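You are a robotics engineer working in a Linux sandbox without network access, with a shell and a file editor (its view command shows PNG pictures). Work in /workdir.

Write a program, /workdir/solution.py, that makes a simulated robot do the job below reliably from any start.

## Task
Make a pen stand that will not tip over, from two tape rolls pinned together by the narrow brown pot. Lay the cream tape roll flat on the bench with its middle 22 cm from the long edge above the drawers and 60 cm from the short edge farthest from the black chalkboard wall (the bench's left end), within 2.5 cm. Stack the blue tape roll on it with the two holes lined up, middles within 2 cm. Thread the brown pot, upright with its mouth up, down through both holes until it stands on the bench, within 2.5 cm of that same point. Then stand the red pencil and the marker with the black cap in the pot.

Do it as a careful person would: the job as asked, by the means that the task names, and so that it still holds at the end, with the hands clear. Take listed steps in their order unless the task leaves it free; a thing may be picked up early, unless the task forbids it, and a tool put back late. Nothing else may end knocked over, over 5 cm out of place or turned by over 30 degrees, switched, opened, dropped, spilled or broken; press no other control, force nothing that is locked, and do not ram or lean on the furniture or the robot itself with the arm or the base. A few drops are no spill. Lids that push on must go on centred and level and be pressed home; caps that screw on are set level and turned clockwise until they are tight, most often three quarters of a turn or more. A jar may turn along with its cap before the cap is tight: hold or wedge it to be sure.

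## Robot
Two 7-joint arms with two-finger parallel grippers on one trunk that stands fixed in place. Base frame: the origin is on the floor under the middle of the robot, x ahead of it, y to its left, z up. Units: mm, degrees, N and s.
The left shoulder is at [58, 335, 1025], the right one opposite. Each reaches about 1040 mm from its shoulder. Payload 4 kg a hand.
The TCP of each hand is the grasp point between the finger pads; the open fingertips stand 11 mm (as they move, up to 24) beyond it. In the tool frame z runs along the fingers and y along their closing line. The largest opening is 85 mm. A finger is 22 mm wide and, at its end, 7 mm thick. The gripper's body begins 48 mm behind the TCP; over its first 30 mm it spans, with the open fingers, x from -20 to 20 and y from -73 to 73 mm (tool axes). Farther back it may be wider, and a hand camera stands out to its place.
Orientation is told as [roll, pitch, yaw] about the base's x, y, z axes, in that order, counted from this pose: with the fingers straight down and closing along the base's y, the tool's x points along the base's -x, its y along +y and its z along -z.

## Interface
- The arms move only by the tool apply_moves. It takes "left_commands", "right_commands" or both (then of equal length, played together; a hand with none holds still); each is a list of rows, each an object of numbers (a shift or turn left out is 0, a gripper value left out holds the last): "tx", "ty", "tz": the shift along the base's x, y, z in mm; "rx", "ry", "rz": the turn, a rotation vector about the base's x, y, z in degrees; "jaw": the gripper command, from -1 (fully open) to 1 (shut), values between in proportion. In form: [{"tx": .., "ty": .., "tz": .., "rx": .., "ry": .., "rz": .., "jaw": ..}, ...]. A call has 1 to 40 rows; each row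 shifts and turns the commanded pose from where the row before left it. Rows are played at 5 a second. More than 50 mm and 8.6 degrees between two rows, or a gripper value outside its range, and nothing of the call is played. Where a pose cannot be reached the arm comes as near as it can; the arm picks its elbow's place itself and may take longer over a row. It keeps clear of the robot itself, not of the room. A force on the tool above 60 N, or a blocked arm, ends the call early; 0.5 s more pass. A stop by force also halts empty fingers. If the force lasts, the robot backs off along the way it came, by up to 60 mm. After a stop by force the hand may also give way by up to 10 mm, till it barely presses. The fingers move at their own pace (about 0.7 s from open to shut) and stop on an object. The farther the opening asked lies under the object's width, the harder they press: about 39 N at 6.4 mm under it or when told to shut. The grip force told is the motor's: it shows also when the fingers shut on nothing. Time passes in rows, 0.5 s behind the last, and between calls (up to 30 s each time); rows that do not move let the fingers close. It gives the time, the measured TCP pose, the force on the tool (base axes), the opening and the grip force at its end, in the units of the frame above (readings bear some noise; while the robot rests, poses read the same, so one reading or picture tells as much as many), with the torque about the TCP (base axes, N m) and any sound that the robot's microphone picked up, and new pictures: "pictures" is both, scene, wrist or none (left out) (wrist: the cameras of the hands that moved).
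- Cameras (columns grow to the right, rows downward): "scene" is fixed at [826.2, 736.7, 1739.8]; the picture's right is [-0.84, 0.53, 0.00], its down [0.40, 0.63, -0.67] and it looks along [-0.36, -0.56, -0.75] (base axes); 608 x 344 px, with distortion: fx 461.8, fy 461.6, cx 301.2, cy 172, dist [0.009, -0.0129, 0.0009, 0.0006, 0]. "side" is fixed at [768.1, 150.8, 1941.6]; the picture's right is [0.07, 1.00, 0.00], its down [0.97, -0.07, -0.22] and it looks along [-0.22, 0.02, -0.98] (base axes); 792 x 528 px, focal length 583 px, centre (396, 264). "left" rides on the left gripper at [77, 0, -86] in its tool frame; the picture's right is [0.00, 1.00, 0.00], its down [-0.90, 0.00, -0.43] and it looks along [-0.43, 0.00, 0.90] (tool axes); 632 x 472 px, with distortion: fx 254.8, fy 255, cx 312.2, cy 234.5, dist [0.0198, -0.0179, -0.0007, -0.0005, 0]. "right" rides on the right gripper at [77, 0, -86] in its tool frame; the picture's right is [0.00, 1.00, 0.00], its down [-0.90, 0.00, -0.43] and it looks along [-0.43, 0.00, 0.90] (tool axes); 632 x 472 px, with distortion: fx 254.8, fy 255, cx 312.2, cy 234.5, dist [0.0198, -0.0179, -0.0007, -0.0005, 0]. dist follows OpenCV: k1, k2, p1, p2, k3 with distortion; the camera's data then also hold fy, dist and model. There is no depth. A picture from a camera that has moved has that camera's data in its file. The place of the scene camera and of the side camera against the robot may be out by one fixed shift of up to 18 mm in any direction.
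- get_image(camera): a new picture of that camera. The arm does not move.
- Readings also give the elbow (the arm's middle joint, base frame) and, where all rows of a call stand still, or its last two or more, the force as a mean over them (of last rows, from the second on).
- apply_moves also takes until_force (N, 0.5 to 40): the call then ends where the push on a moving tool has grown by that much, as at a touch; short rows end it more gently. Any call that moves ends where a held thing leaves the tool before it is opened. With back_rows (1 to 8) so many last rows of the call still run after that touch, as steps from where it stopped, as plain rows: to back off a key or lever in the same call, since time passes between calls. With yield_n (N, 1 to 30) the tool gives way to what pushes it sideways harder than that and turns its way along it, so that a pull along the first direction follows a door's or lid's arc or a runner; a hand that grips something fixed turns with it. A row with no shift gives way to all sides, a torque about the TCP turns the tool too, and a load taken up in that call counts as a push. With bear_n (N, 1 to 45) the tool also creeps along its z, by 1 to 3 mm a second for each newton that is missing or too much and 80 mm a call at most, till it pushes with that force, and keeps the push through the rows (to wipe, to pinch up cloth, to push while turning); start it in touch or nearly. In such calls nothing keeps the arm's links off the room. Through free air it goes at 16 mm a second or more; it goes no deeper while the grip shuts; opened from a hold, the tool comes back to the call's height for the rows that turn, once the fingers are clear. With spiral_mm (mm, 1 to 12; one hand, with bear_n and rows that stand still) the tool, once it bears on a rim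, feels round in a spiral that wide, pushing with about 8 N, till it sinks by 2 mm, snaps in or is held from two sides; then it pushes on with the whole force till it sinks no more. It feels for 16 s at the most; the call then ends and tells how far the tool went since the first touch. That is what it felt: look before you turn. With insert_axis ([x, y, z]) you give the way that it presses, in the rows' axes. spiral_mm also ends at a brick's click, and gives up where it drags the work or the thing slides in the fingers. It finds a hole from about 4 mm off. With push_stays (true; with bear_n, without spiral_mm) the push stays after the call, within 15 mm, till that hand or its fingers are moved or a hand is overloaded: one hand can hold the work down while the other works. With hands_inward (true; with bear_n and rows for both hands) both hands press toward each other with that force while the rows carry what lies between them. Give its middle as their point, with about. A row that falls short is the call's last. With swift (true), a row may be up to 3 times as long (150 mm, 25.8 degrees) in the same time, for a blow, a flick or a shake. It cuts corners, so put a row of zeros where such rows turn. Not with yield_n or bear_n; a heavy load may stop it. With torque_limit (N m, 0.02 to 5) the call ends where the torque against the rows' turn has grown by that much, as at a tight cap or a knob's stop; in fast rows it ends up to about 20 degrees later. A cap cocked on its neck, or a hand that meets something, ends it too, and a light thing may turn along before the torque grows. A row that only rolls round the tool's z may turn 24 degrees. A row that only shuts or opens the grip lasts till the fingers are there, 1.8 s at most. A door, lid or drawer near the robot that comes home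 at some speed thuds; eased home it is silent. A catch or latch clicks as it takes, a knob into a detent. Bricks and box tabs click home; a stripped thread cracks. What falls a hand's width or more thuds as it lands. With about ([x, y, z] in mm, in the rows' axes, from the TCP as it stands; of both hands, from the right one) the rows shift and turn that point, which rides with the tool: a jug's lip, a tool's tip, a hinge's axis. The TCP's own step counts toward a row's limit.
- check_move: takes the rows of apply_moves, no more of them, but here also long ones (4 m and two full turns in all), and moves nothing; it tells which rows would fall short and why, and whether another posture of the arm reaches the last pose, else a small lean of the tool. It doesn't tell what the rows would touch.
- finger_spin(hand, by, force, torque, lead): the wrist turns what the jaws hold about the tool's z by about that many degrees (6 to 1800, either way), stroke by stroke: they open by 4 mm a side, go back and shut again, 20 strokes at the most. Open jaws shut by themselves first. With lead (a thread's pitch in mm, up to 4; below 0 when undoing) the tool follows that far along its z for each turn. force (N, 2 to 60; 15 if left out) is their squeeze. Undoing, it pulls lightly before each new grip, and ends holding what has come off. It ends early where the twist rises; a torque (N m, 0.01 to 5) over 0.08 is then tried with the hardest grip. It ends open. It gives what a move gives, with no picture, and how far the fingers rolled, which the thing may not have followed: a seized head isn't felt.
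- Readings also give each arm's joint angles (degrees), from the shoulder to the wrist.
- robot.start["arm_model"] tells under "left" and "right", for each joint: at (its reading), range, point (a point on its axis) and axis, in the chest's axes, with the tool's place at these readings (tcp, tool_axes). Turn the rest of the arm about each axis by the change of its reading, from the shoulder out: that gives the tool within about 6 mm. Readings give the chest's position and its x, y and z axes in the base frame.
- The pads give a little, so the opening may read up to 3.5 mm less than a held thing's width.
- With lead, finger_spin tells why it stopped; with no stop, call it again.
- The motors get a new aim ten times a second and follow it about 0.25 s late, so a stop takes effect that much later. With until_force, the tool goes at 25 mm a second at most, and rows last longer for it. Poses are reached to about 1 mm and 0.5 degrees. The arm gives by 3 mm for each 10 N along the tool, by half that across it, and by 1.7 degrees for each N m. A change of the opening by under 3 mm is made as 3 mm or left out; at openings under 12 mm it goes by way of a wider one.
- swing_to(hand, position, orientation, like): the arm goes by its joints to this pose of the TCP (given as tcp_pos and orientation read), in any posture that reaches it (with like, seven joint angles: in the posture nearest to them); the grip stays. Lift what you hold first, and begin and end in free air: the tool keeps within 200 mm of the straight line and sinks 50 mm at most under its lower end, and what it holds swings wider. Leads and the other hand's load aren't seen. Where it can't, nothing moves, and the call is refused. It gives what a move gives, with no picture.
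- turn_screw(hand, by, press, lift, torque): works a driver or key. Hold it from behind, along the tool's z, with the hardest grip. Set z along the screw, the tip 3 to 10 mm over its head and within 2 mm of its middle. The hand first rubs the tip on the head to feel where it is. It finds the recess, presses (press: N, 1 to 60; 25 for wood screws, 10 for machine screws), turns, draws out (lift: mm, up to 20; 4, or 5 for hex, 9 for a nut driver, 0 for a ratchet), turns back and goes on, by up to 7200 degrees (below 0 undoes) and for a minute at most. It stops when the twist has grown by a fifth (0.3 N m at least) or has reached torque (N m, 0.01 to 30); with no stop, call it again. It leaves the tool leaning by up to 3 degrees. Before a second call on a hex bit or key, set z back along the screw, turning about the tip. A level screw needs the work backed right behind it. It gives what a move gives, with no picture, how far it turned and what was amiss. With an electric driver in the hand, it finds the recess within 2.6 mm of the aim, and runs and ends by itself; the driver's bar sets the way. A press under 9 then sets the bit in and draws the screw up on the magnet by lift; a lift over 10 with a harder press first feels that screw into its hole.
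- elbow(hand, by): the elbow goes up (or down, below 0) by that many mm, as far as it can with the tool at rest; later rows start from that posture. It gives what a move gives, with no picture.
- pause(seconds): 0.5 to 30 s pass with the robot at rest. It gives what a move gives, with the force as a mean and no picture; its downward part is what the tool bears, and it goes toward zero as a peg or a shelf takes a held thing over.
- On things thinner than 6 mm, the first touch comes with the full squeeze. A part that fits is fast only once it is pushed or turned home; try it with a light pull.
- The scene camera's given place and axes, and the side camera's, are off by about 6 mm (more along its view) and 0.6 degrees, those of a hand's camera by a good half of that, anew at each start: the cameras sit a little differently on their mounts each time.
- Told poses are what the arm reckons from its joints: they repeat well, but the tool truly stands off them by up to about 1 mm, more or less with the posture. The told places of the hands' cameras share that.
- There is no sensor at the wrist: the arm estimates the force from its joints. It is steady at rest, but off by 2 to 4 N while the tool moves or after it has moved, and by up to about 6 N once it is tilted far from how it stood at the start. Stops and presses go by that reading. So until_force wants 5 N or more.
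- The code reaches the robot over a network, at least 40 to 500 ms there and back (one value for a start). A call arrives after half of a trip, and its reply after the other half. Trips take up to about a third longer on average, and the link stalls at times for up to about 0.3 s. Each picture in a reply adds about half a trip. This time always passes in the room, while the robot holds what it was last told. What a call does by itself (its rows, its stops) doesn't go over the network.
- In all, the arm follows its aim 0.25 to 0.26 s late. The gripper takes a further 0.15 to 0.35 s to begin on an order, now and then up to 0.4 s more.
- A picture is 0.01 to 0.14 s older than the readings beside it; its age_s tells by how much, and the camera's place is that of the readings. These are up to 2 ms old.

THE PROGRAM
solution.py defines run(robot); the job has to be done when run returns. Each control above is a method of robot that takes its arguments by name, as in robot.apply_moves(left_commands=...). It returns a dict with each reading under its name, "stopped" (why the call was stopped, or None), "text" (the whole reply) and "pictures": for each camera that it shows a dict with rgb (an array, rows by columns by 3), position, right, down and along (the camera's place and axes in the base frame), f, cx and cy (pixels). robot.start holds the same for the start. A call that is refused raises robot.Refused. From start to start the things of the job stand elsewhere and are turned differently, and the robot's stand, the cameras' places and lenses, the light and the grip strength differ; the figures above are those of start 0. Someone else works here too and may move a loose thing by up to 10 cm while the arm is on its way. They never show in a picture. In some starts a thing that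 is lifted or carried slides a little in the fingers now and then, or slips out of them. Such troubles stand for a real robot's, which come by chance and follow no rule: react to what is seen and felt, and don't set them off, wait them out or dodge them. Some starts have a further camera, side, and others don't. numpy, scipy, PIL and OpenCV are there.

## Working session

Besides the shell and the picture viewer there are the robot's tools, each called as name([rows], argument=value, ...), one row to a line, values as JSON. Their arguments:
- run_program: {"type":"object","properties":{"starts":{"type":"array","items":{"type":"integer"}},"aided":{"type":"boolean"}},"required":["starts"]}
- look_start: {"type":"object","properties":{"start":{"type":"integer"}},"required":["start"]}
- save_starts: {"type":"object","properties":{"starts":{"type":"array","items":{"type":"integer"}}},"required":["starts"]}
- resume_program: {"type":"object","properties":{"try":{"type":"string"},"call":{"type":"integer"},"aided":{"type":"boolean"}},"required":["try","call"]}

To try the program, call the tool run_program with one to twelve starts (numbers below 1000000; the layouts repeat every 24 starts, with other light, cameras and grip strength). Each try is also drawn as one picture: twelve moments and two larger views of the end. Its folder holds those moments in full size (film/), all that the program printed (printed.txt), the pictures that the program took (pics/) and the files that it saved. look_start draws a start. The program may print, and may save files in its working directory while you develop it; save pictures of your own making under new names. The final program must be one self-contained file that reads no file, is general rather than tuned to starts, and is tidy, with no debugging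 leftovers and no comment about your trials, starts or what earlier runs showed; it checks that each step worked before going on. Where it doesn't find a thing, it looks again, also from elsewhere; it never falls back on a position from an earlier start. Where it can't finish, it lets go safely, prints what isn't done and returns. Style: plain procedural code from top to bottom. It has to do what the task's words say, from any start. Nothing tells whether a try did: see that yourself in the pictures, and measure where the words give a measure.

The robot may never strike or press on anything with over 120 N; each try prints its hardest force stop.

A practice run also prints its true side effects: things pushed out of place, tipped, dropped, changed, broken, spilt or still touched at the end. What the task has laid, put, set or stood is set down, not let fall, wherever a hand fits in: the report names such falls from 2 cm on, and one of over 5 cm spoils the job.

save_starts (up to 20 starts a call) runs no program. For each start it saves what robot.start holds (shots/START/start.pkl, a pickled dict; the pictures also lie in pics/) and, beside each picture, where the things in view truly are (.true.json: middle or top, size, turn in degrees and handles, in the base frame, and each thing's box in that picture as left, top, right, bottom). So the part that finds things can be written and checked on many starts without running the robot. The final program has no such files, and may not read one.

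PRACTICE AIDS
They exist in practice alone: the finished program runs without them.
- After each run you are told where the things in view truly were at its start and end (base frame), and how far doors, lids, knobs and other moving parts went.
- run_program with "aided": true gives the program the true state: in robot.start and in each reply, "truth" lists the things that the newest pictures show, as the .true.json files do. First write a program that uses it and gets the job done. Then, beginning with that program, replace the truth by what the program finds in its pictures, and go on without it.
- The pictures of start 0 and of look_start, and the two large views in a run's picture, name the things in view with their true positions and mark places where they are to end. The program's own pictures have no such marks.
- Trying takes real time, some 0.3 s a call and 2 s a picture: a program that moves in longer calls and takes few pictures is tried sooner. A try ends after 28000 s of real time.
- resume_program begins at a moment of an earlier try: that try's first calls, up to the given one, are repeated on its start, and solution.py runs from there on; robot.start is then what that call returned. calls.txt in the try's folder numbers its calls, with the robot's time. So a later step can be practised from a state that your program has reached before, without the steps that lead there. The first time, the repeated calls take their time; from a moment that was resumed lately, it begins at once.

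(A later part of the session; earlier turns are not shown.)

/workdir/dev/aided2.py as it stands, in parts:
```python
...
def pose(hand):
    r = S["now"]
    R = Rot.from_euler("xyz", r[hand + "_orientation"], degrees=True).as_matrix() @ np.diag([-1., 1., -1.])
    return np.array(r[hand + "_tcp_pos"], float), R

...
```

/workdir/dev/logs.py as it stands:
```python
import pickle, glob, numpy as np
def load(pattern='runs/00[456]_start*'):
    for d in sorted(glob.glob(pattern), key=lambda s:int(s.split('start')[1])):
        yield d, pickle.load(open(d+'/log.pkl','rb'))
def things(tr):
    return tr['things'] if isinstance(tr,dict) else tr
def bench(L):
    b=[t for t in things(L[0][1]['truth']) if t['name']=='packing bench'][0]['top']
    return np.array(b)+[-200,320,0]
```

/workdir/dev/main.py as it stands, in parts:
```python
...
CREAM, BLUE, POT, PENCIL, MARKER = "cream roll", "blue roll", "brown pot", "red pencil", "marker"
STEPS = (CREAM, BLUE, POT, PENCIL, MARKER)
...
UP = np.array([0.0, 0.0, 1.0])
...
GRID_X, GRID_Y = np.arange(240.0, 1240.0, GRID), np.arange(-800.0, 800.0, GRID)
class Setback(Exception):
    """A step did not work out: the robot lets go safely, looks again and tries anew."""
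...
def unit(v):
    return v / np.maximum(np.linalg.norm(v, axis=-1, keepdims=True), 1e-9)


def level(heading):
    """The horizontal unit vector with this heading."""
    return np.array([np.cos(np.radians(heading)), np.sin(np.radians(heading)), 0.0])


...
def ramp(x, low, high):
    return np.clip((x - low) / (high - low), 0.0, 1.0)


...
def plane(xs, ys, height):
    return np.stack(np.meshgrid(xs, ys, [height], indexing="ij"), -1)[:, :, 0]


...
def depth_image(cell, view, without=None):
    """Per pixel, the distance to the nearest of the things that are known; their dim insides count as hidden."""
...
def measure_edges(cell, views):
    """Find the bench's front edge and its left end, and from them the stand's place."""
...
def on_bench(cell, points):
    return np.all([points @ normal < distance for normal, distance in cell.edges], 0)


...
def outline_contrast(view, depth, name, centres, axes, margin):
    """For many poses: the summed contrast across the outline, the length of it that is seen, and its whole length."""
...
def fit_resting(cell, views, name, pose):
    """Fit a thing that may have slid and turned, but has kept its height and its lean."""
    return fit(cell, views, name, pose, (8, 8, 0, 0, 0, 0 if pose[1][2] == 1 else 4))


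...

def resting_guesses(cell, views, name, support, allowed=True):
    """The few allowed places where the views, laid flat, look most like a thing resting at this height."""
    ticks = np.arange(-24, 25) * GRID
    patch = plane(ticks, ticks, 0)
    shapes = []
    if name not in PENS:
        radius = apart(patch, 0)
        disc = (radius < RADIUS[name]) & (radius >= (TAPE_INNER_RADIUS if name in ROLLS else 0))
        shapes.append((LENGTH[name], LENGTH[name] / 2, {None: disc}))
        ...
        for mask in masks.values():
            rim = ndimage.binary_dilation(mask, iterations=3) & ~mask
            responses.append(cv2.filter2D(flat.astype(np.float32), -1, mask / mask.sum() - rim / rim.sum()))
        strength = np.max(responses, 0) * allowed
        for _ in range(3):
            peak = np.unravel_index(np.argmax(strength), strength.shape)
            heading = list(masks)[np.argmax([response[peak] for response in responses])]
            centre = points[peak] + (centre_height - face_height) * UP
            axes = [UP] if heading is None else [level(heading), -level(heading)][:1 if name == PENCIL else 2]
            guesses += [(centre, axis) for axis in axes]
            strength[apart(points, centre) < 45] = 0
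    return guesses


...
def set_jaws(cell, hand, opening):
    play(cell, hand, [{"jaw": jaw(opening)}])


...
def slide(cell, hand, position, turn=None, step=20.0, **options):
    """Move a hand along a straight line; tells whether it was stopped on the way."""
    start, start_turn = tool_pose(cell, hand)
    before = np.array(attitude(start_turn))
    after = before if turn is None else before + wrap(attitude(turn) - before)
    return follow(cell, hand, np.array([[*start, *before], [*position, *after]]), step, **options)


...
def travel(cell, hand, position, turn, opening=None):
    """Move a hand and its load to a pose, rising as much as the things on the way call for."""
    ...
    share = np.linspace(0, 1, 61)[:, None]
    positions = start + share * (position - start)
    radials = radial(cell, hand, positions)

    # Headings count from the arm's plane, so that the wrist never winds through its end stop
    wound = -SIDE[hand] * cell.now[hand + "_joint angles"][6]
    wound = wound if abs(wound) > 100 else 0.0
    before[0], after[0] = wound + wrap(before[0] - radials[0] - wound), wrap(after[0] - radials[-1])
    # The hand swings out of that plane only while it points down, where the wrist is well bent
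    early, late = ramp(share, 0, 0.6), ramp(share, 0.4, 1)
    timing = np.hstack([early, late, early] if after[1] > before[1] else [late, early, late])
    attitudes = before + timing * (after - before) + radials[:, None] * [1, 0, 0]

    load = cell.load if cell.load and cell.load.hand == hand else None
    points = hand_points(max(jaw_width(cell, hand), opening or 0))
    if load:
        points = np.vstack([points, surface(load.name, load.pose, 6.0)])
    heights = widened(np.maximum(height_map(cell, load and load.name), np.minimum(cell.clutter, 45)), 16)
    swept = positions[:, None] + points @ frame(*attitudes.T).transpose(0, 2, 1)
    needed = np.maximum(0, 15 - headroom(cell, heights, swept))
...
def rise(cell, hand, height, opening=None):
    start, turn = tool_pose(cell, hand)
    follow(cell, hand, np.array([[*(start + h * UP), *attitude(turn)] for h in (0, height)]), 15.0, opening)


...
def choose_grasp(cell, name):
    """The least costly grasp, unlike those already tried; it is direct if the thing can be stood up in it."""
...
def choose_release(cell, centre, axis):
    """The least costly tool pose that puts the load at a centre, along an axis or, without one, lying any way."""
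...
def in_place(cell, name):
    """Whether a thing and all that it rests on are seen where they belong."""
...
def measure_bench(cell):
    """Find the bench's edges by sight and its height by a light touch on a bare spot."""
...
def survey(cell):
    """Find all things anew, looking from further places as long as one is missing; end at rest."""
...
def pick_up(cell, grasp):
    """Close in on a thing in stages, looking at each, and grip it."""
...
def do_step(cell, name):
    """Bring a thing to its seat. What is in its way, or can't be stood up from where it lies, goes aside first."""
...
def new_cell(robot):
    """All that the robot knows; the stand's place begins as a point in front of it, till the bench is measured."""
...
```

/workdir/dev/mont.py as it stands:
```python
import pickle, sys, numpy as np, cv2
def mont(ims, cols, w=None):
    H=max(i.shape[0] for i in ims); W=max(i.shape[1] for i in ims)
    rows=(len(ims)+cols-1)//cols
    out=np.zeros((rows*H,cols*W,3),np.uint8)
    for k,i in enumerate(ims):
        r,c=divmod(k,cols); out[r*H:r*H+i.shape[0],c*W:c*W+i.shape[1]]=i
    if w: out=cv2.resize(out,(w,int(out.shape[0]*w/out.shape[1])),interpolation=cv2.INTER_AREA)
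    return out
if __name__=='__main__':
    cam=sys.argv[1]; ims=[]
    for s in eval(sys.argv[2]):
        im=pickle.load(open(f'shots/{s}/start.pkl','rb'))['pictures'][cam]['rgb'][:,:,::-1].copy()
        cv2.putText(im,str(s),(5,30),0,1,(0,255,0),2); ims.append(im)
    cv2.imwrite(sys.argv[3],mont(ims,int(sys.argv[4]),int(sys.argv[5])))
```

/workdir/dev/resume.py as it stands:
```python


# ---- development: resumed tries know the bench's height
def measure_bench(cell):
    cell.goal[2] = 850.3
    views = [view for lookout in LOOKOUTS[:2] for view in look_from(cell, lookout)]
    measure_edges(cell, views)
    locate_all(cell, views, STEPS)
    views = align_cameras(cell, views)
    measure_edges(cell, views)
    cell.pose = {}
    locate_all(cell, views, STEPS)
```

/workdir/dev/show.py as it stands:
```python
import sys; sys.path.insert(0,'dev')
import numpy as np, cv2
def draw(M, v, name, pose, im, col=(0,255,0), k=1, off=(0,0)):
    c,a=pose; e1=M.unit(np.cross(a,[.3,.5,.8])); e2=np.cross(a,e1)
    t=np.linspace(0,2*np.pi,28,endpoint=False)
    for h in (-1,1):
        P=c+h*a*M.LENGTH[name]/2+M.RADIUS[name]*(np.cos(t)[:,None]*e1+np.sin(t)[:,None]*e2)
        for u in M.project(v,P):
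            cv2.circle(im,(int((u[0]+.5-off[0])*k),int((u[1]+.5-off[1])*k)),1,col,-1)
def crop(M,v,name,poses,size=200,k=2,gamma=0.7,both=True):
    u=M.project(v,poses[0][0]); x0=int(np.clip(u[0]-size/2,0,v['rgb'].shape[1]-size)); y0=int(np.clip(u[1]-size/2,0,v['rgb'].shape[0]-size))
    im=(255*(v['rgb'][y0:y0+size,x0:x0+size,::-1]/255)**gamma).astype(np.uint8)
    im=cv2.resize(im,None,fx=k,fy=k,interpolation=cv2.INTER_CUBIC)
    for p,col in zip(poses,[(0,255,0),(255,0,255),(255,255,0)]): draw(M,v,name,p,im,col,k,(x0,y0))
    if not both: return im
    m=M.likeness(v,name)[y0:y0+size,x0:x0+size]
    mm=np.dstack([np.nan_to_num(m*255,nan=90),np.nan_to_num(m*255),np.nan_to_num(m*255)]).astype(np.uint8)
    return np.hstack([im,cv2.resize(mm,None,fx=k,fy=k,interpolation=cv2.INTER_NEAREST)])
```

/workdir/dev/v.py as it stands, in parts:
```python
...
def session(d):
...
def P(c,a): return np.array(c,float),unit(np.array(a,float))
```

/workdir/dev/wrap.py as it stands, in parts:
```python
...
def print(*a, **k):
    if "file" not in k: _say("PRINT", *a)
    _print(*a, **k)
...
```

```bash
cd /workdir && head -50 runs/016_start12/dbg.txt | cut -c1-200; python - <<'E'
import pickle
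L=pickle.load(open('runs/016_start12/log.pkl','rb'))
for k,(t,r) in enumerate(L[:48]):
    if k>14 and 'left_tcp_pos' in r: print(k,t[-50:],r.get('left_gripper_width'),r.get('left_tcp_pos'),r['left_orientation'],r['left_joint angles'],r.get('stopped'))
E
```

```text
1 PRINT Setback: the right arm was stopped on its way
10 goal [660.0 -44.1 850.3] [180.0, 90.0] {'left': '[-0.8 -2.6 1.8]', 'right': '[1.0 -3.8 -4.0]'}
10 locate blue roll 0.85 [662.8 -49.9 887.8] [0.00 0.00 1.00] err [-0.2 2.1 0.8] truetilt 0
10 locate brown pot 0.61 [834.0 27.4 877.9] [-0.15 0.99 0.00] err [-0.0 1.4 -1.1] truetilt 88
10 locate red pencil 0.76 [503.5 88.6 854.3] [0.98 0.22 0.00] err [3.5 3.6 0.3] truetilt 9
10 locate marker 0.73 [531.9 -129.8 858.8] [0.01 1.00 0.00] err [-0.1 6.2 0.8] truetilt 90
10 goal [660.0 -46.1 850.3] [180.0, 90.0] {'left': '[-0.8 -2.6 1.8]', 'right': '[1.0 -3.8 -4.0]'}
10 locate blue roll 0.95 [663.0 -50.8 887.8] [0.00 0.00 1.00] err [-0.0 1.2 0.8] truetilt 0
10 locate brown pot 0.19 MISSING
10 locate red pencil 0.84 [504.3 88.0 854.3] [0.98 0.22 0.00] err [4.3 3.0 0.3] truetilt 9
10 locate marker 0.76 [532.3 -130.3 858.8] [0.01 1.00 0.00] err [0.3 5.7 0.8] truetilt 90
14 locate blue roll 0.91 [662.4 -50.6 887.8] [0.00 0.00 1.00] err [-0.6 1.4 0.8] truetilt 0
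14 locate brown pot 0.14 MISSING
14 locate red pencil 0.90 [504.1 88.2 854.3] [0.98 0.22 0.00] err [4.1 3.2 0.3] truetilt 9
14 locate marker 0.71 [531.6 -129.8 858.8] [0.01 1.00 0.00] err [-0.4 6.2 0.8] truetilt 90
18 locate brown pot 0.20 MISSING
22 locate brown pot 0.18 MISSING
26 locate brown pot 0.66 [833.8 27.4 877.9] [-0.16 0.99 0.00] err [-0.2 1.4 -1.1] truetilt 88
28 GRASP brown pot left [827.5 61.9 880.9] [99 -40 -14] direct True cost 30
31 PRINT Setback: the left hand did not get where it should
34 locate blue roll 0.90 [662.6 -50.6 887.8] [0.00 0.00 1.00] err [-0.4 1.4 0.8] truetilt 0
34 locate brown pot 0.63 [834.1 27.4 877.9] [-0.15 0.99 0.00] err [0.1 1.4 -1.1] truetilt 88
34 locate red pencil 0.90 [503.6 87.9 854.3] [0.98 0.21 0.00] err [3.6 2.9 0.3] truetilt 9
34 locate marker 0.70 [531.9 -130.0 858.8] [0.01 1.00 0.00] err [-0.1 6.0 0.8] truetilt 90
34 GRASP brown pot left [824.2 61.2 886.9] [99 -20 -27] direct True cost 47
37 PRINT Setback: the left hand did not get where it should
40 locate blue roll 0.90 [662.6 -50.6 887.8] [0.00 0.00 1.00] err [-0.4 1.4 0.8] truetilt 0
40 locate brown pot 0.63 [833.9 27.7 877.9] [-0.15 0.99 0.00] err [-0.1 1.7 -1.1] truetilt 88
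40 locate red pencil 0.90 [503.5 87.8 854.3] [0.98 0.22 0.00] err [3.5 2.8 0.3] truetilt 9
40 locate marker 0.71 [532.0 -129.8 858.8] [0.01 1.00 0.00] err [0.0 6.2 0.8] truetilt 90
40 GRASP brown pot left [827.9 62.2 880.9] [99 -40 -14] direct True cost 56
43 PRINT Setback: the left hand did not get where it should
46 locate blue roll 0.90 [662.5 -50.8 887.8] [0.00 0.00 1.00] err [-0.5 1.2 0.8] truetilt 0
46 locate brown pot 0.63 [833.9 27.6 877.9] [-0.15 0.99 0.00] err [-0.1 1.6 -1.1] truetilt 88
46 locate red pencil 0.90 [504.1 87.8 854.3] [0.98 0.22 0.00] err [4.1 2.8 0.3] truetilt 9
46 locate marker 0.70 [532.0 -130.0 858.8] [0.01 1.00 0.00] err [-0.0 6.0 0.8] truetilt 90
46 GRASP brown pot left [824.2 61.5 886.9] [99 -20 -27] direct True cost 72
49 PRINT Setback: the left hand did not get where it should
52 locate blue roll 0.91 [662.7 -50.6 887.8] [0.00 0.00 1.00] err [-0.3 1.4 0.8] truetilt 0
52 locate brown pot 0.64 [834.2 27.7 877.9] [-0.16 0.99 0.00] err [0.2 1.7 -1.1] truetilt 88
52 locate red pencil 0.90 [504.2 88.1 854.3] [0.98 0.21 0.00] err [4.2 3.1 0.3] truetilt 9
52 locate marker 0.71 [532.2 -129.9 858.8] [0.01 1.00 0.00] err [0.2 6.1 0.8] truetilt 90
52 GRASP brown pot left [828.0 62.2 880.9] [99 -40 -14] direct True cost 81
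55 PRINT Setback: the left hand did not get where it should
58 locate blue roll 0.90 [662.7 -50.7 887.8] [0.00 0.00 1.00] err [-0.3 1.3 0.8] truetilt 0
58 locate brown pot 0.64 [834.2 27.6 877.9] [-0.15 0.99 0.00] err [0.2 1.6 -1.1] truetilt 88
58 locate red pencil 0.90 [503.7 87.8 854.3] [0.98 0.21 0.00] err [3.7 2.8 0.3] truetilt 9
58 locate marker 0.71 [532.1 -129.9 858.8] [0.01 1.00 0.00] err [0.1 6.1 0.8] truetilt 90
58 GRASP brown pot left [824.4 61.5 886.9] [99 -20 -27] direct True cost 97
61 PRINT Setback: the left hand did not get where it should
15 /survey/look_from/go_to_lookout/travel/follow/play 85.3 [487.4, 335.4, 1190.1] [-0.1, 34.9, 180.0] [-15.4, -8.6, -11.3, 97.9, -4.5, 55.8, 5.1] None
16 /survey/look_from/go_to_lookout/travel/follow/play 85.3 [548.9, 224.0, 1173.5] [0.1, 22.0, 167.1] [-4.1, 10.7, -20.2, 76.0, 4.6, 71.9, -2.7] None
19 /survey/look_from/go_to_lookout/travel/follow/play 85.3 [617.9, 273.9, 1215.5] [0.3, 50.0, 174.1] [-11.1, 2.0, -16.9, 93.7, -0.1, 34.4, 0.7] None
20 /survey/look_from/go_to_lookout/travel/follow/play 85.3 [618.0, 274.2, 1215.2] [0.3, 49.9, 174.1] [-11.2, 2.1, -16.8, 93.7, -0.2, 34.4, 0.7] None
23 /survey/look_from/go_to_lookout/travel/follow/play 85.3 [618.1, 274.2, 1215.2] [0.3, 49.9, 174.1] [-11.1, 2.1, -16.8, 93.7, -0.1, 34.4, 0.7] None
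24 /survey/look_from/go_to_lookout/travel/follow/play 85.3 [456.5, 464.2, 1225.4] [0.0, 35.4, -162.0] [-22.9, -9.9, -2.6, 92.8, -2.1, 61.7, 2.7] None
27 run/survey/go_to_lookout/travel/follow/play 85.3 [488.6, 335.6, 1189.0] [-0.1, 34.8, -179.9] [-14.7, -8.4, -10.7, 97.8, -4.2, 55.7, 4.8] None
28 run/survey/go_to_lookout/travel/follow/play 85.3 [488.6, 335.8, 1189.0] [-0.1, 34.8, -179.9] [-14.7, -8.4, -10.7, 97.8, -4.2, 55.7, 4.8] None
29 run/do_step/pick_up/travel/follow/play 85.3 [601.3, 253.3, 1117.4] [0.2, -8.8, 171.5] [5.2, 45.1, -11.1, 26.7, 7.7, 117.3, -2.3] None
30 run/do_step/let_go/set_jaws/play 85.3 [601.9, 252.5, 1118.6] [0.2, -8.7, 171.5] [5.4, 45.4, -11.1, 25.8, 7.8, 117.8, -2.3] None
31 run/do_step/let_go/rise/follow/play 85.3 [600.3, 252.6, 1120.8] [0.2, -8.6, 171.5] [7.5, 44.6, -2.0, 26.4, 1.3, 117.6, 0.0] None
32 /survey/look_from/go_to_lookout/travel/follow/play 85.3 [488.7, 335.2, 1190.6] [-0.1, 35.2, 179.9] [-2.2, -8.8, -0.6, 98.3, -1.2, 55.3, 2.1] None
35 run/do_step/pick_up/travel/follow/play 85.3 [631.3, 214.2, 1096.6] [2.9, -7.4, -179.3] [8.6, 50.7, -3.4, 18.8, -1.9, 117.3, -12.5] None
36 run/do_step/let_go/set_jaws/play 72.4 [631.3, 214.2, 1096.9] [2.9, -7.4, -179.4] [8.6, 50.6, -3.4, 18.8, -1.9, 117.2, -12.5] None
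37 run/do_step/let_go/rise/follow/play 72.4 [629.1, 214.7, 1102.0] [2.9, -7.3, -179.3] [8.6, 50.3, -3.4, 18.3, -1.9, 117.9, -12.6] None
38 /survey/look_from/go_to_lookout/travel/follow/play 85.3 [487.9, 334.9, 1189.7] [-0.1, 35.3, 180.0] [-7.5, -8.9, -4.9, 98.4, -2.5, 55.1, 3.2] None
41 run/do_step/pick_up/travel/follow/play 85.3 [601.7, 251.5, 1116.0] [0.0, -8.9, 171.5] [8.0, 44.9, -0.7, 26.7, 0.6, 117.3, 0.2] None
42 run/do_step/let_go/set_jaws/play 85.3 [601.7, 251.7, 1116.3] [0.0, -8.8, 171.5] [8.0, 44.9, -0.7, 26.7, 0.6, 117.2, 0.2] None
43 run/do_step/let_go/rise/follow/play 85.3 [601.5, 251.5, 1120.3] [0.0, -8.8, 171.5] [8.0, 45.1, -0.7, 25.6, 0.6, 118.1, 0.2] None
44 /survey/look_from/go_to_lookout/travel/follow/play 85.3 [487.4, 335.0, 1188.8] [-0.2, 35.0, 179.8] [-0.9, -8.8, 0.4, 98.5, -0.7, 55.3, 1.6] None
47 run/do_step/pick_up/travel/follow/play 85.3 [632.0, 213.8, 1096.4] [2.8, -7.4, -179.1] [8.0, 51.0, -7.8, 18.3, 1.7, 117.4, -13.6] None
```

View /workdir/runs/016_start12/film.png

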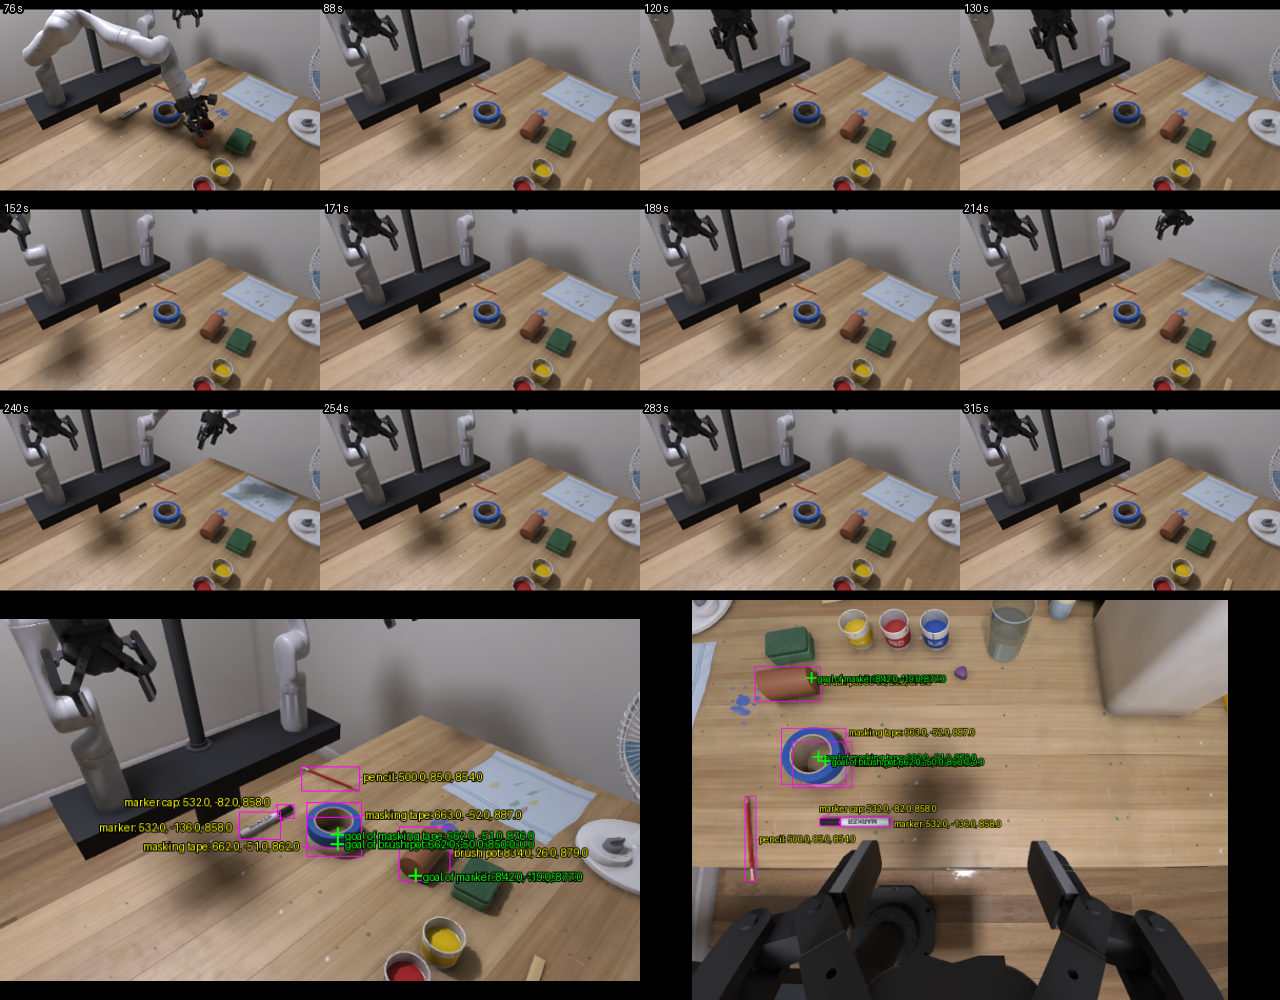

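```bash
cd /workdir && cat > dev/t10.py <<'E'
from v import *
for d,T in (('runs/016_start12',P([834,26,878],[-0.15,0.99,0])),('runs/015_start12',P([880,-118,878],[0.41,-0.91,0]))):
    L,cell,view=session(d)
    cell.goal=np.array([660,-46,850.3])
    vs=[view(k) for k in (4,5,9,10)]
    measure_edges(cell,vs)
    for pair in ([4,5,9,10],[13,14],[13,14,17,18]):
        vs=[view(k) for k in pair]
        print(d,pair,'true',round(fit_resting(cell,vs,POT,T)[0],2))
        for g in resting_guesses(cell,vs,POT,850.3,on_bench(cell,plane(GRID_X,GRID_Y,0))):
            s,p=fit_resting(cell,vs,POT,g)
            print('   ',g[0].round(0),g[1].round(2),round(s,2),p[0].round(0))
E
python dev/t10.py
```

```text
Traceback (most recent call last):
  File "/workdir/dev/t10.py", line 3, in <module>
    L,cell,view=session(d)
                ~~~~~~~^^^
  File "/workdir/dev/v.py", line 10, in session
    if 'truth' in L[0][1]: cell.goal=bench(L).astype(float)
                                     ~~~~~^^^
  File "/workdir/dev/logs.py", line 8, in bench
    b=[t for t in things(L[0][1]['truth']) if t['name']=='packing bench'][0]['top']
      ~~~~~~~~~~~~~~~~~~~~~~~~~~~~~~~~~~~~~~~~~~~~~~~~~~~~~~~~~~~~~~~~~~~^^^
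IndexError: list index out of range
```

```bash
cd /workdir && sed -i "s/if 'truth' in L\[0\]\[1\]: cell.goal/if 'truth' in L[0][1] and any(t['name']=='packing bench' for t in things(L[0][1]['truth'])): cell.goal/" dev/v.py && python dev/t10.py
```

```text
Traceback (most recent call last):
  File "/workdir/dev/t10.py", line 5, in <module>
    vs=[view(k) for k in (4,5,9,10)]
        ~~~~^^^
  File "/workdir/dev/v.py", line 15, in view
    r=L[k][1]; cell.now=r['readings']; c=r['args']['camera']; return make_view(cell,c,r['pictures'][c])
                        ~^^^^^^^^^^^^
KeyError: 'readings'
```

```bash
cd /workdir && cat > dev/t10.py <<'E'
from v import *
for d,T in (('runs/016_start12',P([834,26,878],[-0.15,0.99,0])),('runs/015_start12',P([880,-118,878],[0.41,-0.91,0]))):
    L,cell,view=session(d)
    ks=[k for k,(t,r) in enumerate(L) if k and r['call']=='get_image']
    cell.goal=np.array([660,-46,850.3])
    vs=[view(k) for k in ks[:4]]
    measure_edges(cell,vs)
    for pair in (ks[:4],ks[4:6],ks[4:8]):
        vs=[view(k) for k in pair]
        print(d,pair,'true',round(fit_resting(cell,vs,POT,T)[0],2))
        for g in resting_guesses(cell,vs,POT,850.3,on_bench(cell,plane(GRID_X,GRID_Y,0))):
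            s,p=fit_resting(cell,vs,POT,g)
            print('   ',g[0].round(0),g[1].round(2),round(s,2),p[0].round(0))
E
python dev/t10.py
```

```text
runs/016_start12 [5, 6, 9, 10] true 0.61
    [ 884. -228.  900.] [0. 0. 1.] 0.05 [ 889. -224.  900.]
    [868. -76. 900.] [0. 0. 1.] 0.03 [874. -63. 900.]
    [792.  24. 900.] [0. 0. 1.] 0.08 [808.  32. 900.]
    [828.  64. 878.] [0.87 0.5  0.  ] 0.16 [854.  73. 878.]
    [828.  64. 878.] [-0.87 -0.5  -0.  ] 0.17 [858.  70. 878.]
    [ 960. -184.  878.] [-0.71  0.71  0.  ] 0.1 [ 944. -183.  878.]
    [ 960. -184.  878.] [ 0.71 -0.71 -0.  ] 0.12 [ 948. -178.  878.]
    [832.  12. 878.] [-0.26  0.97  0.  ] 0.61 [834.  27. 878.]
    [832.  12. 878.] [ 0.26 -0.97 -0.  ] 0.51 [834.  30. 878.]
runs/016_start12 [13, 14] true 0.54
    [ 884. -228.  900.] [0. 0. 1.] 0.07 [ 892. -227.  900.]
    [768. 112. 900.] [0. 0. 1.] 0.07 [774. 103. 900.]
    [868. -80. 900.] [0. 0. 1.] 0.03 [865. -70. 900.]
    [828.  64. 878.] [0.87 0.5  0.  ] 0.08 [834.  62. 878.]
    [828.  64. 878.] [-0.87 -0.5  -0.  ] 0.14 [808.  47. 878.]
    [828.   4. 878.] [-0.87  0.5   0.  ] 0.13 [819.  11. 878.]
    [828.   4. 878.] [ 0.87 -0.5  -0.  ] 0.12 [820.  13. 878.]
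    [ 960. -184.  878.] [-0.71  0.71  0.  ] 0.13 [ 943. -182.  878.]
    [ 960. -184.  878.] [ 0.71 -0.71 -0.  ] 0.11 [ 948. -179.  878.]
runs/016_start12 [13, 14, 17, 18] true 0.61
    [ 884. -228.  900.] [0. 0. 1.] 0.05 [ 894. -229.  900.]
    [868. -80. 900.] [0. 0. 1.] 0.01 [858. -83. 900.]
    [792.  36. 900.] [0. 0. 1.] 0.08 [808.  33. 900.]
    [828.  64. 878.] [0.87 0.5  0.  ] 0.13 [848.  69. 878.]
    [828.  64. 878.] [-0.87 -0.5  -0.  ] 0.17 [857.  70. 878.]
    [ 960. -184.  878.] [-0.71  0.71  0.  ] 0.1 [ 944. -183.  878.]
    [ 960. -184.  878.] [ 0.71 -0.71 -0.  ] 0.1 [ 949. -179.  878.]
    [832.  12. 878.] [-0.26  0.97  0.  ] 0.61 [834.  27. 878.]
    [832.  12. 878.] [ 0.26 -0.97 -0.  ] 0.52 [834.  30. 878.]
runs/015_start12 [4, 5, 9, 10] true 0.53
    [ 884. -228.  900.] [0. 0. 1.] 0.04 [ 890. -223.  900.]
    [860. -80. 900.] [0. 0. 1.] 0.19 [871. -94. 900.]
    [800.  -8. 900.] [0. 0. 1.] 0.02 [800. -15. 900.]
    [864. -92. 878.] [-0.26  0.97  0.  ] 0.52 [ 880. -120.  878.]
    [864. -92. 878.] [ 0.26 -0.97 -0.  ] 0.45 [ 876. -112.  878.]
    [ 888. -132.  878.] [0.71 0.71 0.  ] 0.11 [ 905. -124.  878.]
    [ 888. -132.  878.] [-0.71 -0.71 -0.  ] 0.1 [ 902. -119.  878.]
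    [ 960. -184.  878.] [-0.71  0.71  0.  ] 0.17 [ 934. -184.  878.]
    [ 960. -184.  878.] [ 0.71 -0.71 -0.  ] 0.1 [ 949. -179.  878.]
runs/015_start12 [13, 14] true 0.46
    [ 884. -228.  900.] [0. 0. 1.] 0.07 [ 891. -228.  900.]
    [796.  -4. 900.] [0. 0. 1.] 0.05 [800. -16. 900.]
    [ 804. -176.  900.] [0. 0. 1.] 0.04 [ 797. -179.  900.]
    [864. -88. 878.] [-0.26  0.97  0.  ] 0.28 [ 875. -108.  878.]
    [864. -88. 878.] [ 0.26 -0.97 -0.  ] 0.42 [ 876. -111.  878.]
    [ 888. -132.  878.] [0.71 0.71 0.  ] 0.1 [ 911. -129.  878.]
    [ 888. -132.  878.] [-0.71 -0.71 -0.  ] 0.09 [ 909. -128.  878.]
    [ 960. -184.  878.] [-0.71  0.71  0.  ] 0.18 [ 934. -185.  878.]
    [ 960. -184.  878.] [ 0.71 -0.71 -0.  ] 0.12 [ 948. -178.  878.]
runs/015_start12 [13, 14, 17, 18] true 0.52
    [ 884. -228.  900.] [0. 0. 1.] 0.03 [ 894. -220.  900.]
    [860. -80. 900.] [0. 0. 1.] 0.19 [872. -92. 900.]
    [800.  -4. 900.] [0. 0. 1.] 0.02 [801.   4. 900.]
    [872. -84. 878.] [-0.97  0.26  0.  ] 0.2 [900. -91. 878.]
    [872. -84. 878.] [ 0.97 -0.26 -0.  ] 0.18 [896. -97. 878.]
    [ 888. -132.  878.] [0.71 0.71 0.  ] 0.11 [ 907. -125.  878.]
    [ 888. -132.  878.] [-0.71 -0.71 -0.  ] 0.1 [ 902. -119.  878.]
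    [ 960. -184.  878.] [-0.71  0.71  0.  ] 0.09 [ 943. -182.  878.]
    [ 960. -184.  878.] [ 0.71 -0.71 -0.  ] 0.09 [ 951. -179.  878.]
```

```bash
cd /workdir && python - <<'E'
s=open('dev/main.py').read()
def rep(a,b):
    global s
    assert s.count(a)==1,a
    s=s.replace(a,b)
rep('''def resting_guesses(cell''','''def lying_pot_near(cell, views, centre):
    """The likeliest pose of a lying pot, of which the views laid flat give only a rough place."""
    ticks = range(-40, 41, 8)
    trials = [(centre + (x, y, 0), level(heading)) for x, y, heading in product(ticks, ticks, range(0, 180, 15))]
    contrast = sum(outline_contrast(view, depth_image(cell, view), POT, *np.swapaxes(trials, 0, 1), 7)[0]
                   for view in views)
    return trials[np.argmax(contrast)]


def resting_guesses(cell''')
rep('''            axes = [UP] if heading is None else [level(heading), -level(heading)][:1 if name == PENCIL else 2]
            guesses += [(centre, axis) for axis in axes]
''','''            if heading is None:
                guesses.append((centre, UP))
            elif name == POT:
                guesses.append(lying_pot_near(cell, views, centre))
            else:
                guesses += [(centre, sign * level(heading)) for sign in ((1, -1) if name == MARKER else (1,))]
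''')
rep('''    # The hand swings out of that plane only while it points down, where the wrist is well bent
    early, late = ramp(share, 0, 0.6), ramp(share, 0.4, 1)
    timing = np.hstack([early, late, early] if after[1] > before[1] else [late, early, late])
''','''    # The hand swings out of that plane only while it points down, where the wrist is well within its range
    first = np.clip(before[1] / (before[1] - after[1] + 1e-6), 0.01, 0.99)
    tilting = first * ramp(share, 0, 0.6 * first) + (1 - first) * ramp(share, 0.4 + 0.6 * first, 1)
    swinging = ramp(share, 0.4 * first, 0.6 + 0.4 * first)
    timing = np.hstack([swinging, tilting, swinging])
''')
open('dev/main.py','w').write(s)
E
python dev/t10.py | grep -v "0. 0. 1."
```

```text
runs/016_start12 [5, 6, 9, 10] true 0.61
    [836.  24. 878.] [-0.26  0.97  0.  ] 0.61 [834.  28. 878.]
    [ 968. -224.  878.] [-0.26  0.97  0.  ] 0.15 [ 967. -226.  878.]
    [832.  28. 878.] [0. 1. 0.] 0.61 [834.  27. 878.]
runs/016_start12 [13, 14] true 0.54
    [836.  24. 878.] [-0.26  0.97  0.  ] 0.54 [833.  27. 878.]
    [836.  28. 878.] [-0.26  0.97  0.  ] 0.54 [833.  27. 878.]
    [ 968. -224.  878.] [-0.26  0.97  0.  ] 0.16 [ 970. -225.  878.]
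runs/016_start12 [13, 14, 17, 18] true 0.61
    [836.  24. 878.] [-0.26  0.97  0.  ] 0.61 [834.  27. 878.]
    [ 968. -224.  878.] [-0.26  0.97  0.  ] 0.16 [ 970. -224.  878.]
    [832.  28. 878.] [0. 1. 0.] 0.61 [833.  28. 878.]
runs/015_start12 [4, 5, 9, 10] true 0.53
    [ 880. -116.  878.] [-0.5   0.87  0.  ] 0.51 [ 880. -120.  878.]
    [ 880. -116.  878.] [-0.5   0.87  0.  ] 0.51 [ 880. -120.  878.]
    [ 920. -160.  878.] [-0.87  0.5   0.  ] 0.17 [ 923. -162.  878.]
runs/015_start12 [13, 14] true 0.46
    [ 880. -120.  878.] [-0.5   0.87  0.  ] 0.45 [ 880. -120.  878.]
    [ 880. -116.  878.] [-0.5   0.87  0.  ] 0.45 [ 880. -120.  878.]
    [ 920. -160.  878.] [-0.87  0.5   0.  ] 0.17 [ 922. -161.  878.]
runs/015_start12 [13, 14, 17, 18] true 0.52
    [ 880. -116.  878.] [-0.5   0.87  0.  ] 0.51 [ 880. -120.  878.]
    [ 880. -116.  878.] [-0.5   0.87  0.  ] 0.52 [ 880. -120.  878.]
    [ 920. -160.  878.] [-0.87  0.5   0.  ] 0.17 [ 923. -162.  878.]
```

```bash
cd /workdir && cat dev/main.py dev/resume.py dev/wrap.py > solution.py
```

```text
(no output)
```

resume_program(try="006_start12", call=51, aided=true)

```text
start 12: the program ran to its end; ended at 256 s after 83 calls; force stops 0; side effects: none; picture: runs/017_start12/film.png
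truly, at the start (base frame, mm): masking tape middle [677.0, 13.0, 862.0], turned -158.0 degrees; packing bench top [862.0, -370.0, 850.0], turned -90.0 degrees; masking tape middle [767.0, -213.0, 862.0], turned -176.0 degrees; brush pot middle [847.0, -46.0, 900.0], turned 167.0 degrees; pencil middle [500.0, 85.0, 854.0], turned 13.0 degrees; brush pot top [847.0, -46.0, 854.0], turned 167.0 degrees; marker middle [532.0, -136.0, 858.0], turned -90.0 degrees; marker cap middle [532.0, -82.0, 858.0], turned -90.0 degrees; left bench drawer middle [649.0, 177.0, 730.0], slid to 0.0 (shut 0.0, open 360.0)
truly, at the end (base frame, mm): masking tape middle [662.0, -51.0, 862.0], turned -163.0 degrees; packing bench top [862.0, -370.0, 850.0], turned -90.0 degrees; masking tape middle [663.0, -52.0, 887.0], turned -160.0 degrees; brush pot middle [661.0, -46.0, 900.0], turned 152.0 degrees; pencil middle [682.0, -46.0, 939.0], turned -2.0 degrees; brush pot top [661.0, -46.0, 854.0], turned 152.0 degrees; marker middle [652.0, -50.0, 918.0], turned 31.0 degrees; marker cap middle [652.0, -50.0, 972.0], turned 31.0 degrees
truly, parts that move: left bench drawer slides from 0 (shut) to 360 (open) mm: 0 at the start, 0 to 0 on the way, 0 at the end; desk fan speed dial turns from 0 (shut) to 120 (open) degrees: 0 at the start, 0 to 0 on the way, 0 at the end; middle bench drawer slides from 0 (shut) to 360 (open) mm: 0 at the start, 0 to 0 on the way, 0 at the end
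Setback: the right arm was stopped on its way
The pen stand is built and both pens stand in it.
```

```bash
cd /workdir && sed -n 10,40p runs/017_start12/dbg.txt | cut -c1-200
```

```text
10 locate red pencil 0.81 [504.1 89.9 854.3] [0.98 0.21 0.00] err [4.1 4.9 0.3] truetilt 9
10 locate marker 0.74 [531.4 -128.7 858.8] [0.01 1.00 0.00] err [-0.6 7.3 0.8] truetilt 90
14 locate blue roll 0.90 [662.2 -48.9 887.8] [0.00 0.00 1.00] err [-0.8 3.1 0.8] truetilt 0
14 locate brown pot 0.63 [851.7 -56.3 900.3] [0.00 0.00 1.00] err [-0.3 0.7 0.3] truetilt 0
14 locate red pencil 0.90 [504.2 90.8 854.3] [0.98 0.21 0.00] err [4.2 5.8 0.3] truetilt 9
14 locate marker 0.71 [531.3 -127.7 858.8] [0.01 1.00 0.00] err [-0.7 8.3 0.8] truetilt 90
14 GRASP brown pot right [848.8 -57.3 935.3] [19 40 0] direct True cost 7
16     keep_aim brown pot 0.64 [852.3 -58.0 900.3] [0.00 0.00 1.00] moved [0.6 -1.7 0.0] 0.0 err [0.3 -1.0 0.3] truetilt 0
18     keep_aim brown pot 0.57 [854.4 -57.4 900.3] [0.00 0.00 1.00] moved [2.1 0.6 0.0] 0.0 err [2.4 -0.4 0.3] truetilt 0
21     keep_aim brown pot 0.67 [853.2 -56.9 900.3] [0.00 0.00 1.00] moved [-1.1 0.5 0.0] 0.0 err [1.2 0.1 0.3] truetilt 0
26     measure_load brown pot 0.70 [662.2 -51.1 963.2] [0.01 0.04 1.00] moved [-0.6 -1.8 -4.8] 2.7 err [1.2 -1.1 -2.8] truetilt 1
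26     measure_stand blue roll 0.80 [663.7 -49.4 887.8] [0.00 0.00 1.00] moved [1.5 -0.5 0.0] 0.0 err [0.7 2.6 0.8] truetilt 0
29     touch -2.4 [19 41 2] [31 32 7 100 -9 7 1]
35 locate blue roll 0.84 [661.9 -49.8 887.8] [0.00 0.00 1.00] err [-1.1 2.2 0.8] truetilt 0
35 locate brown pot 0.47 [660.4 -45.2 900.3] [0.00 0.00 1.00] err [-0.6 0.8 0.3] truetilt 0
35 locate red pencil 0.90 [503.7 90.7 854.3] [0.98 0.21 0.00] err [3.7 5.7 0.3] truetilt 9
35 locate marker 0.68 [531.4 -127.7 858.8] [0.01 1.00 0.00] err [-0.6 8.3 0.8] truetilt 90
35 GRASP red pencil left [563.4 103.4 875.0] [12 -0 0] direct True cost -8
37     keep_aim red pencil 0.84 [506.0 88.5 854.3] [0.98 0.20 0.00] moved [2.3 -2.1 0.0] 0.3 err [6.0 3.5 0.3] truetilt 9
39     keep_aim red pencil 0.84 [504.9 88.4 854.3] [0.98 0.21 0.00] moved [-0.3 0.1 0.0] 0.4 err [4.9 3.4 0.3] truetilt 9
42     touch -1.5 [12 -0 0] [18 43 -11 77 9 61 -43]
44     keep_aim red pencil 0.82 [503.7 88.3 854.3] [0.98 0.22 0.00] moved [-1.4 -0.2 0.0] 0.6 err [3.7 3.3 0.3] truetilt 9
49     measure_load red pencil 0.81 [676.3 -46.1 1052.8] [0.09 0.01 1.00] moved [0.6 -2.2 -4.4] 0.8 err [-0.7 -0.1 0.8] truetilt 86
49     measure_stand brown pot 0.40 [661.4 -44.4 900.3] [0.00 0.00 1.00] moved [1.0 0.8 0.0] 0.0 err [0.4 1.6 0.3] truetilt 0
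52     touch 1.2 [-33 86 -2] [32 44 3 117 4 -67 -6]
59 locate blue roll 0.86 [662.0 -49.5 887.8] [0.00 0.00 1.00] err [-1.0 2.5 0.8] truetilt 0
59 locate brown pot 0.48 [660.8 -45.3 900.3] [0.00 0.00 1.00] err [-0.2 0.7 0.3] truetilt 0
59 locate red pencil 0.80 [681.4 -44.6 941.0] [0.19 -0.02 0.98] err [-0.6 1.4 2.0] truetilt 81
59 locate marker 0.71 [531.2 -127.9 858.8] [0.01 1.00 0.00] err [-0.8 8.1 0.8] truetilt 90
59 GRASP marker right [531.7 -74.9 874.0] [90 -0 0] direct True cost 4
61     keep_aim marker 0.80 [531.4 -129.6 858.8] [0.01 1.00 0.00] moved [0.2 -1.7 0.0] 0.1 err [-0.6 6.4 0.8] truetilt 90
```

View /workdir/runs/017_start12/film.png

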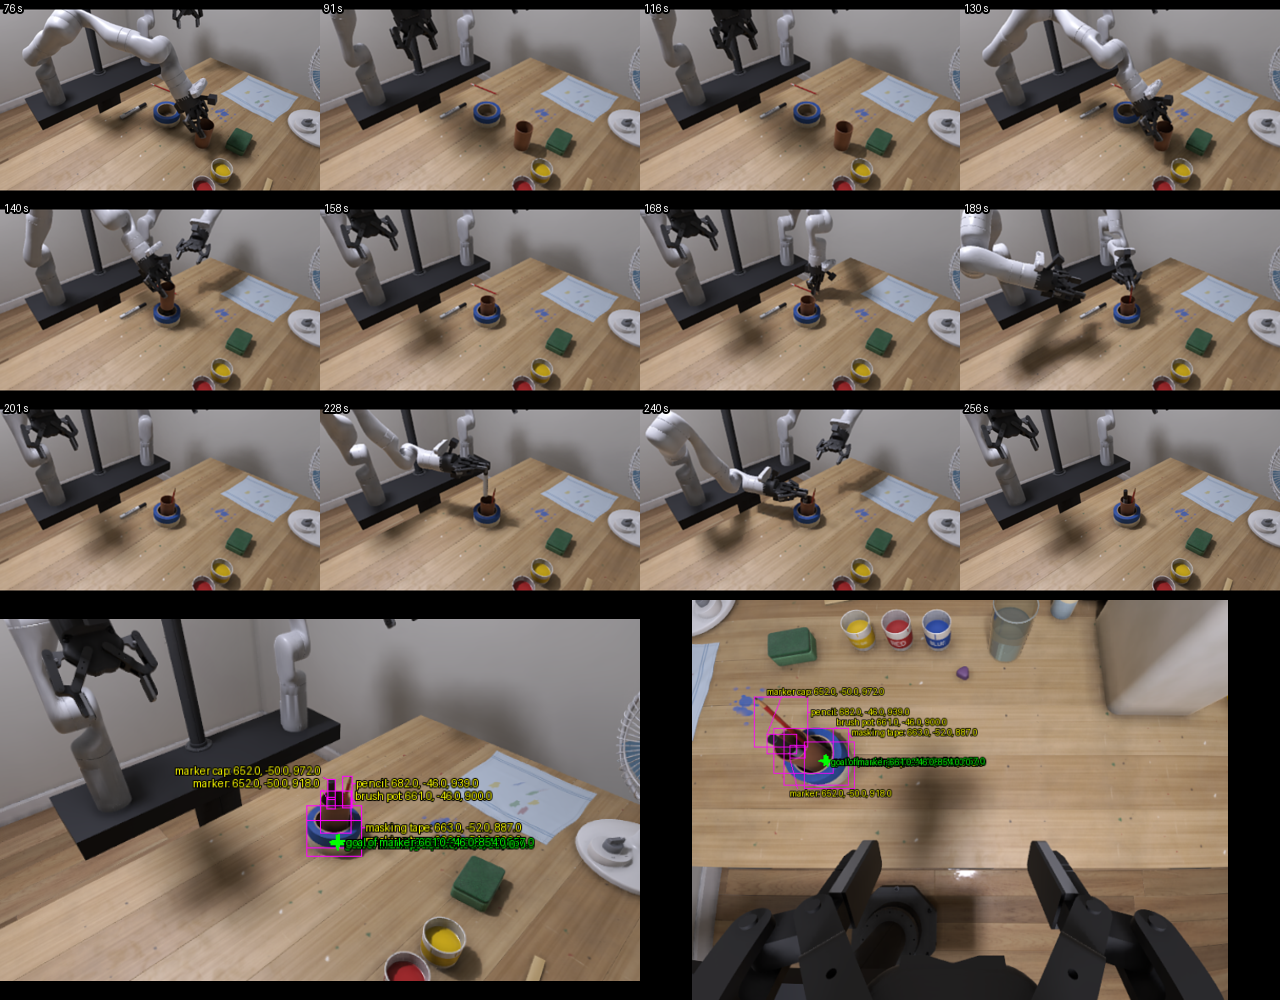

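```bash
cd /workdir && cat > dev/tipper.py <<'E'


# ---- development: tip the pot over in several ways and let the loop recover
SCENES = [((800, -40), 90), ((790, -120), 180), ((780, 40), 0), ((680, -200), -90), ((770, -60), -135)]
def _recover(cell, steps, rounds=8):
    for _ in range(rounds):
        try:
            survey(cell)
            undone = [name for name in steps if not in_place(cell, name)]
            if not undone:
                print("RECOVERED")
                return True
            if undone[0] not in cell.pose:
                raise Setback(f"the {undone[0]} is not to be seen")
            do_step(cell, undone[0])
        except (Setback, cell.robot.Refused) as reason:
            print(f"Setback: {reason}")
    print("GAVE UP")
    return False

def run(robot):
    cell = new_cell(robot)
    measure_bench(cell)
    if not _recover(cell, STEPS[:3]): return
    for (x, y), heading in SCENES:
        print("SCENE", x, y, heading)
        x += cell.goal[0] - 660; y += cell.goal[1] + 50
        grasp = choose_grasp(cell, POT)
        try:
            pick_up(cell, grasp)
            rise(cell, grasp.hand, 70)
            axis = unit(level(heading) + UP)
            position, turn = choose_release(cell, np.array([x, y, cell.goal[2] + 66]), axis)
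            travel(cell, grasp.hand, position + 30 * UP, turn)
            slide(cell, grasp.hand, position, turn)
        except Setback as reason:
            print("harness:", reason)
        cell.load = None
        set_jaws(cell, grasp.hand, 85)
        rise(cell, grasp.hand, 90)
        cell.pose.pop(POT, None)
        cell.tried = []
        if not _recover(cell, STEPS[:3]): return
E
cat dev/main.py dev/resume.py dev/tipper.py dev/wrap.py > solution.py
```

```text
(no output)
```

resume_program(try="006_start12", call=43, aided=true)

```text
start 12: the program ran to its end; ended at 521 s after 233 calls; force stops 0; side effects: brush pot tipped; picture: runs/018_start12/film.png
truly, at the start (base frame, mm): masking tape middle [677.0, 13.0, 862.0], turned -158.0 degrees; packing bench top [862.0, -370.0, 850.0], turned -90.0 degrees; masking tape middle [767.0, -213.0, 862.0], turned -176.0 degrees; brush pot middle [847.0, -46.0, 900.0], turned 167.0 degrees; pencil middle [500.0, 85.0, 854.0], turned 13.0 degrees; brush pot top [847.0, -46.0, 854.0], turned 167.0 degrees; marker middle [532.0, -136.0, 858.0], turned -90.0 degrees; marker cap middle [532.0, -82.0, 858.0], turned -90.0 degrees; left bench drawer middle [649.0, 177.0, 730.0], slid to 0.0 (shut 0.0, open 360.0)
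truly, at the end (base frame, mm): masking tape middle [661.0, -41.0, 862.0], turned -163.0 degrees; packing bench top [862.0, -370.0, 850.0], turned -90.0 degrees; masking tape middle [662.0, -41.0, 887.0], turned -158.0 degrees; brush pot middle [743.0, -153.0, 879.0], turned 90.0 degrees; pencil middle [500.0, 85.0, 854.0], turned 13.0 degrees; brush pot top [789.0, -153.0, 877.0], turned 90.0 degrees; marker middle [532.0, -136.0, 858.0], turned -90.0 degrees; marker cap middle [532.0, -82.0, 858.0], turned -90.0 degrees; left bench drawer middle [649.0, 177.0, 730.0], slid to 0.0 (shut 0.0, open 360.0); sponge middle [940.0, 50.0, 866.0]
truly, parts that move: left bench drawer slides from 0 (shut) to 360 (open) mm: 0 at the start, 0 to 0 on the way, 0 at the end; middle bench drawer slides from 0 (shut) to 360 (open) mm: 0 at the start, 0 to 0 on the way, 0 at the end
Setback: the brown pot is not between the fingers
RECOVERED
SCENE 800 -40 90
harness: the hand has no room to put the brown pot down
Setback: the brown pot has moved
Setback: the brown pot is not between the fingers
RECOVERED
SCENE 790 -120 180
Setback: the left hand did not get where it should
Setback: the left hand did not get where it should
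Setback: the left hand did not get where it should
Setback: the left hand did not get where it should
Setback: the left hand did not get where it should
Setback: the left hand did not get where it should
Setback: the left hand did not get where it should
Setback: the left hand did not get where it should
GAVE UP
```

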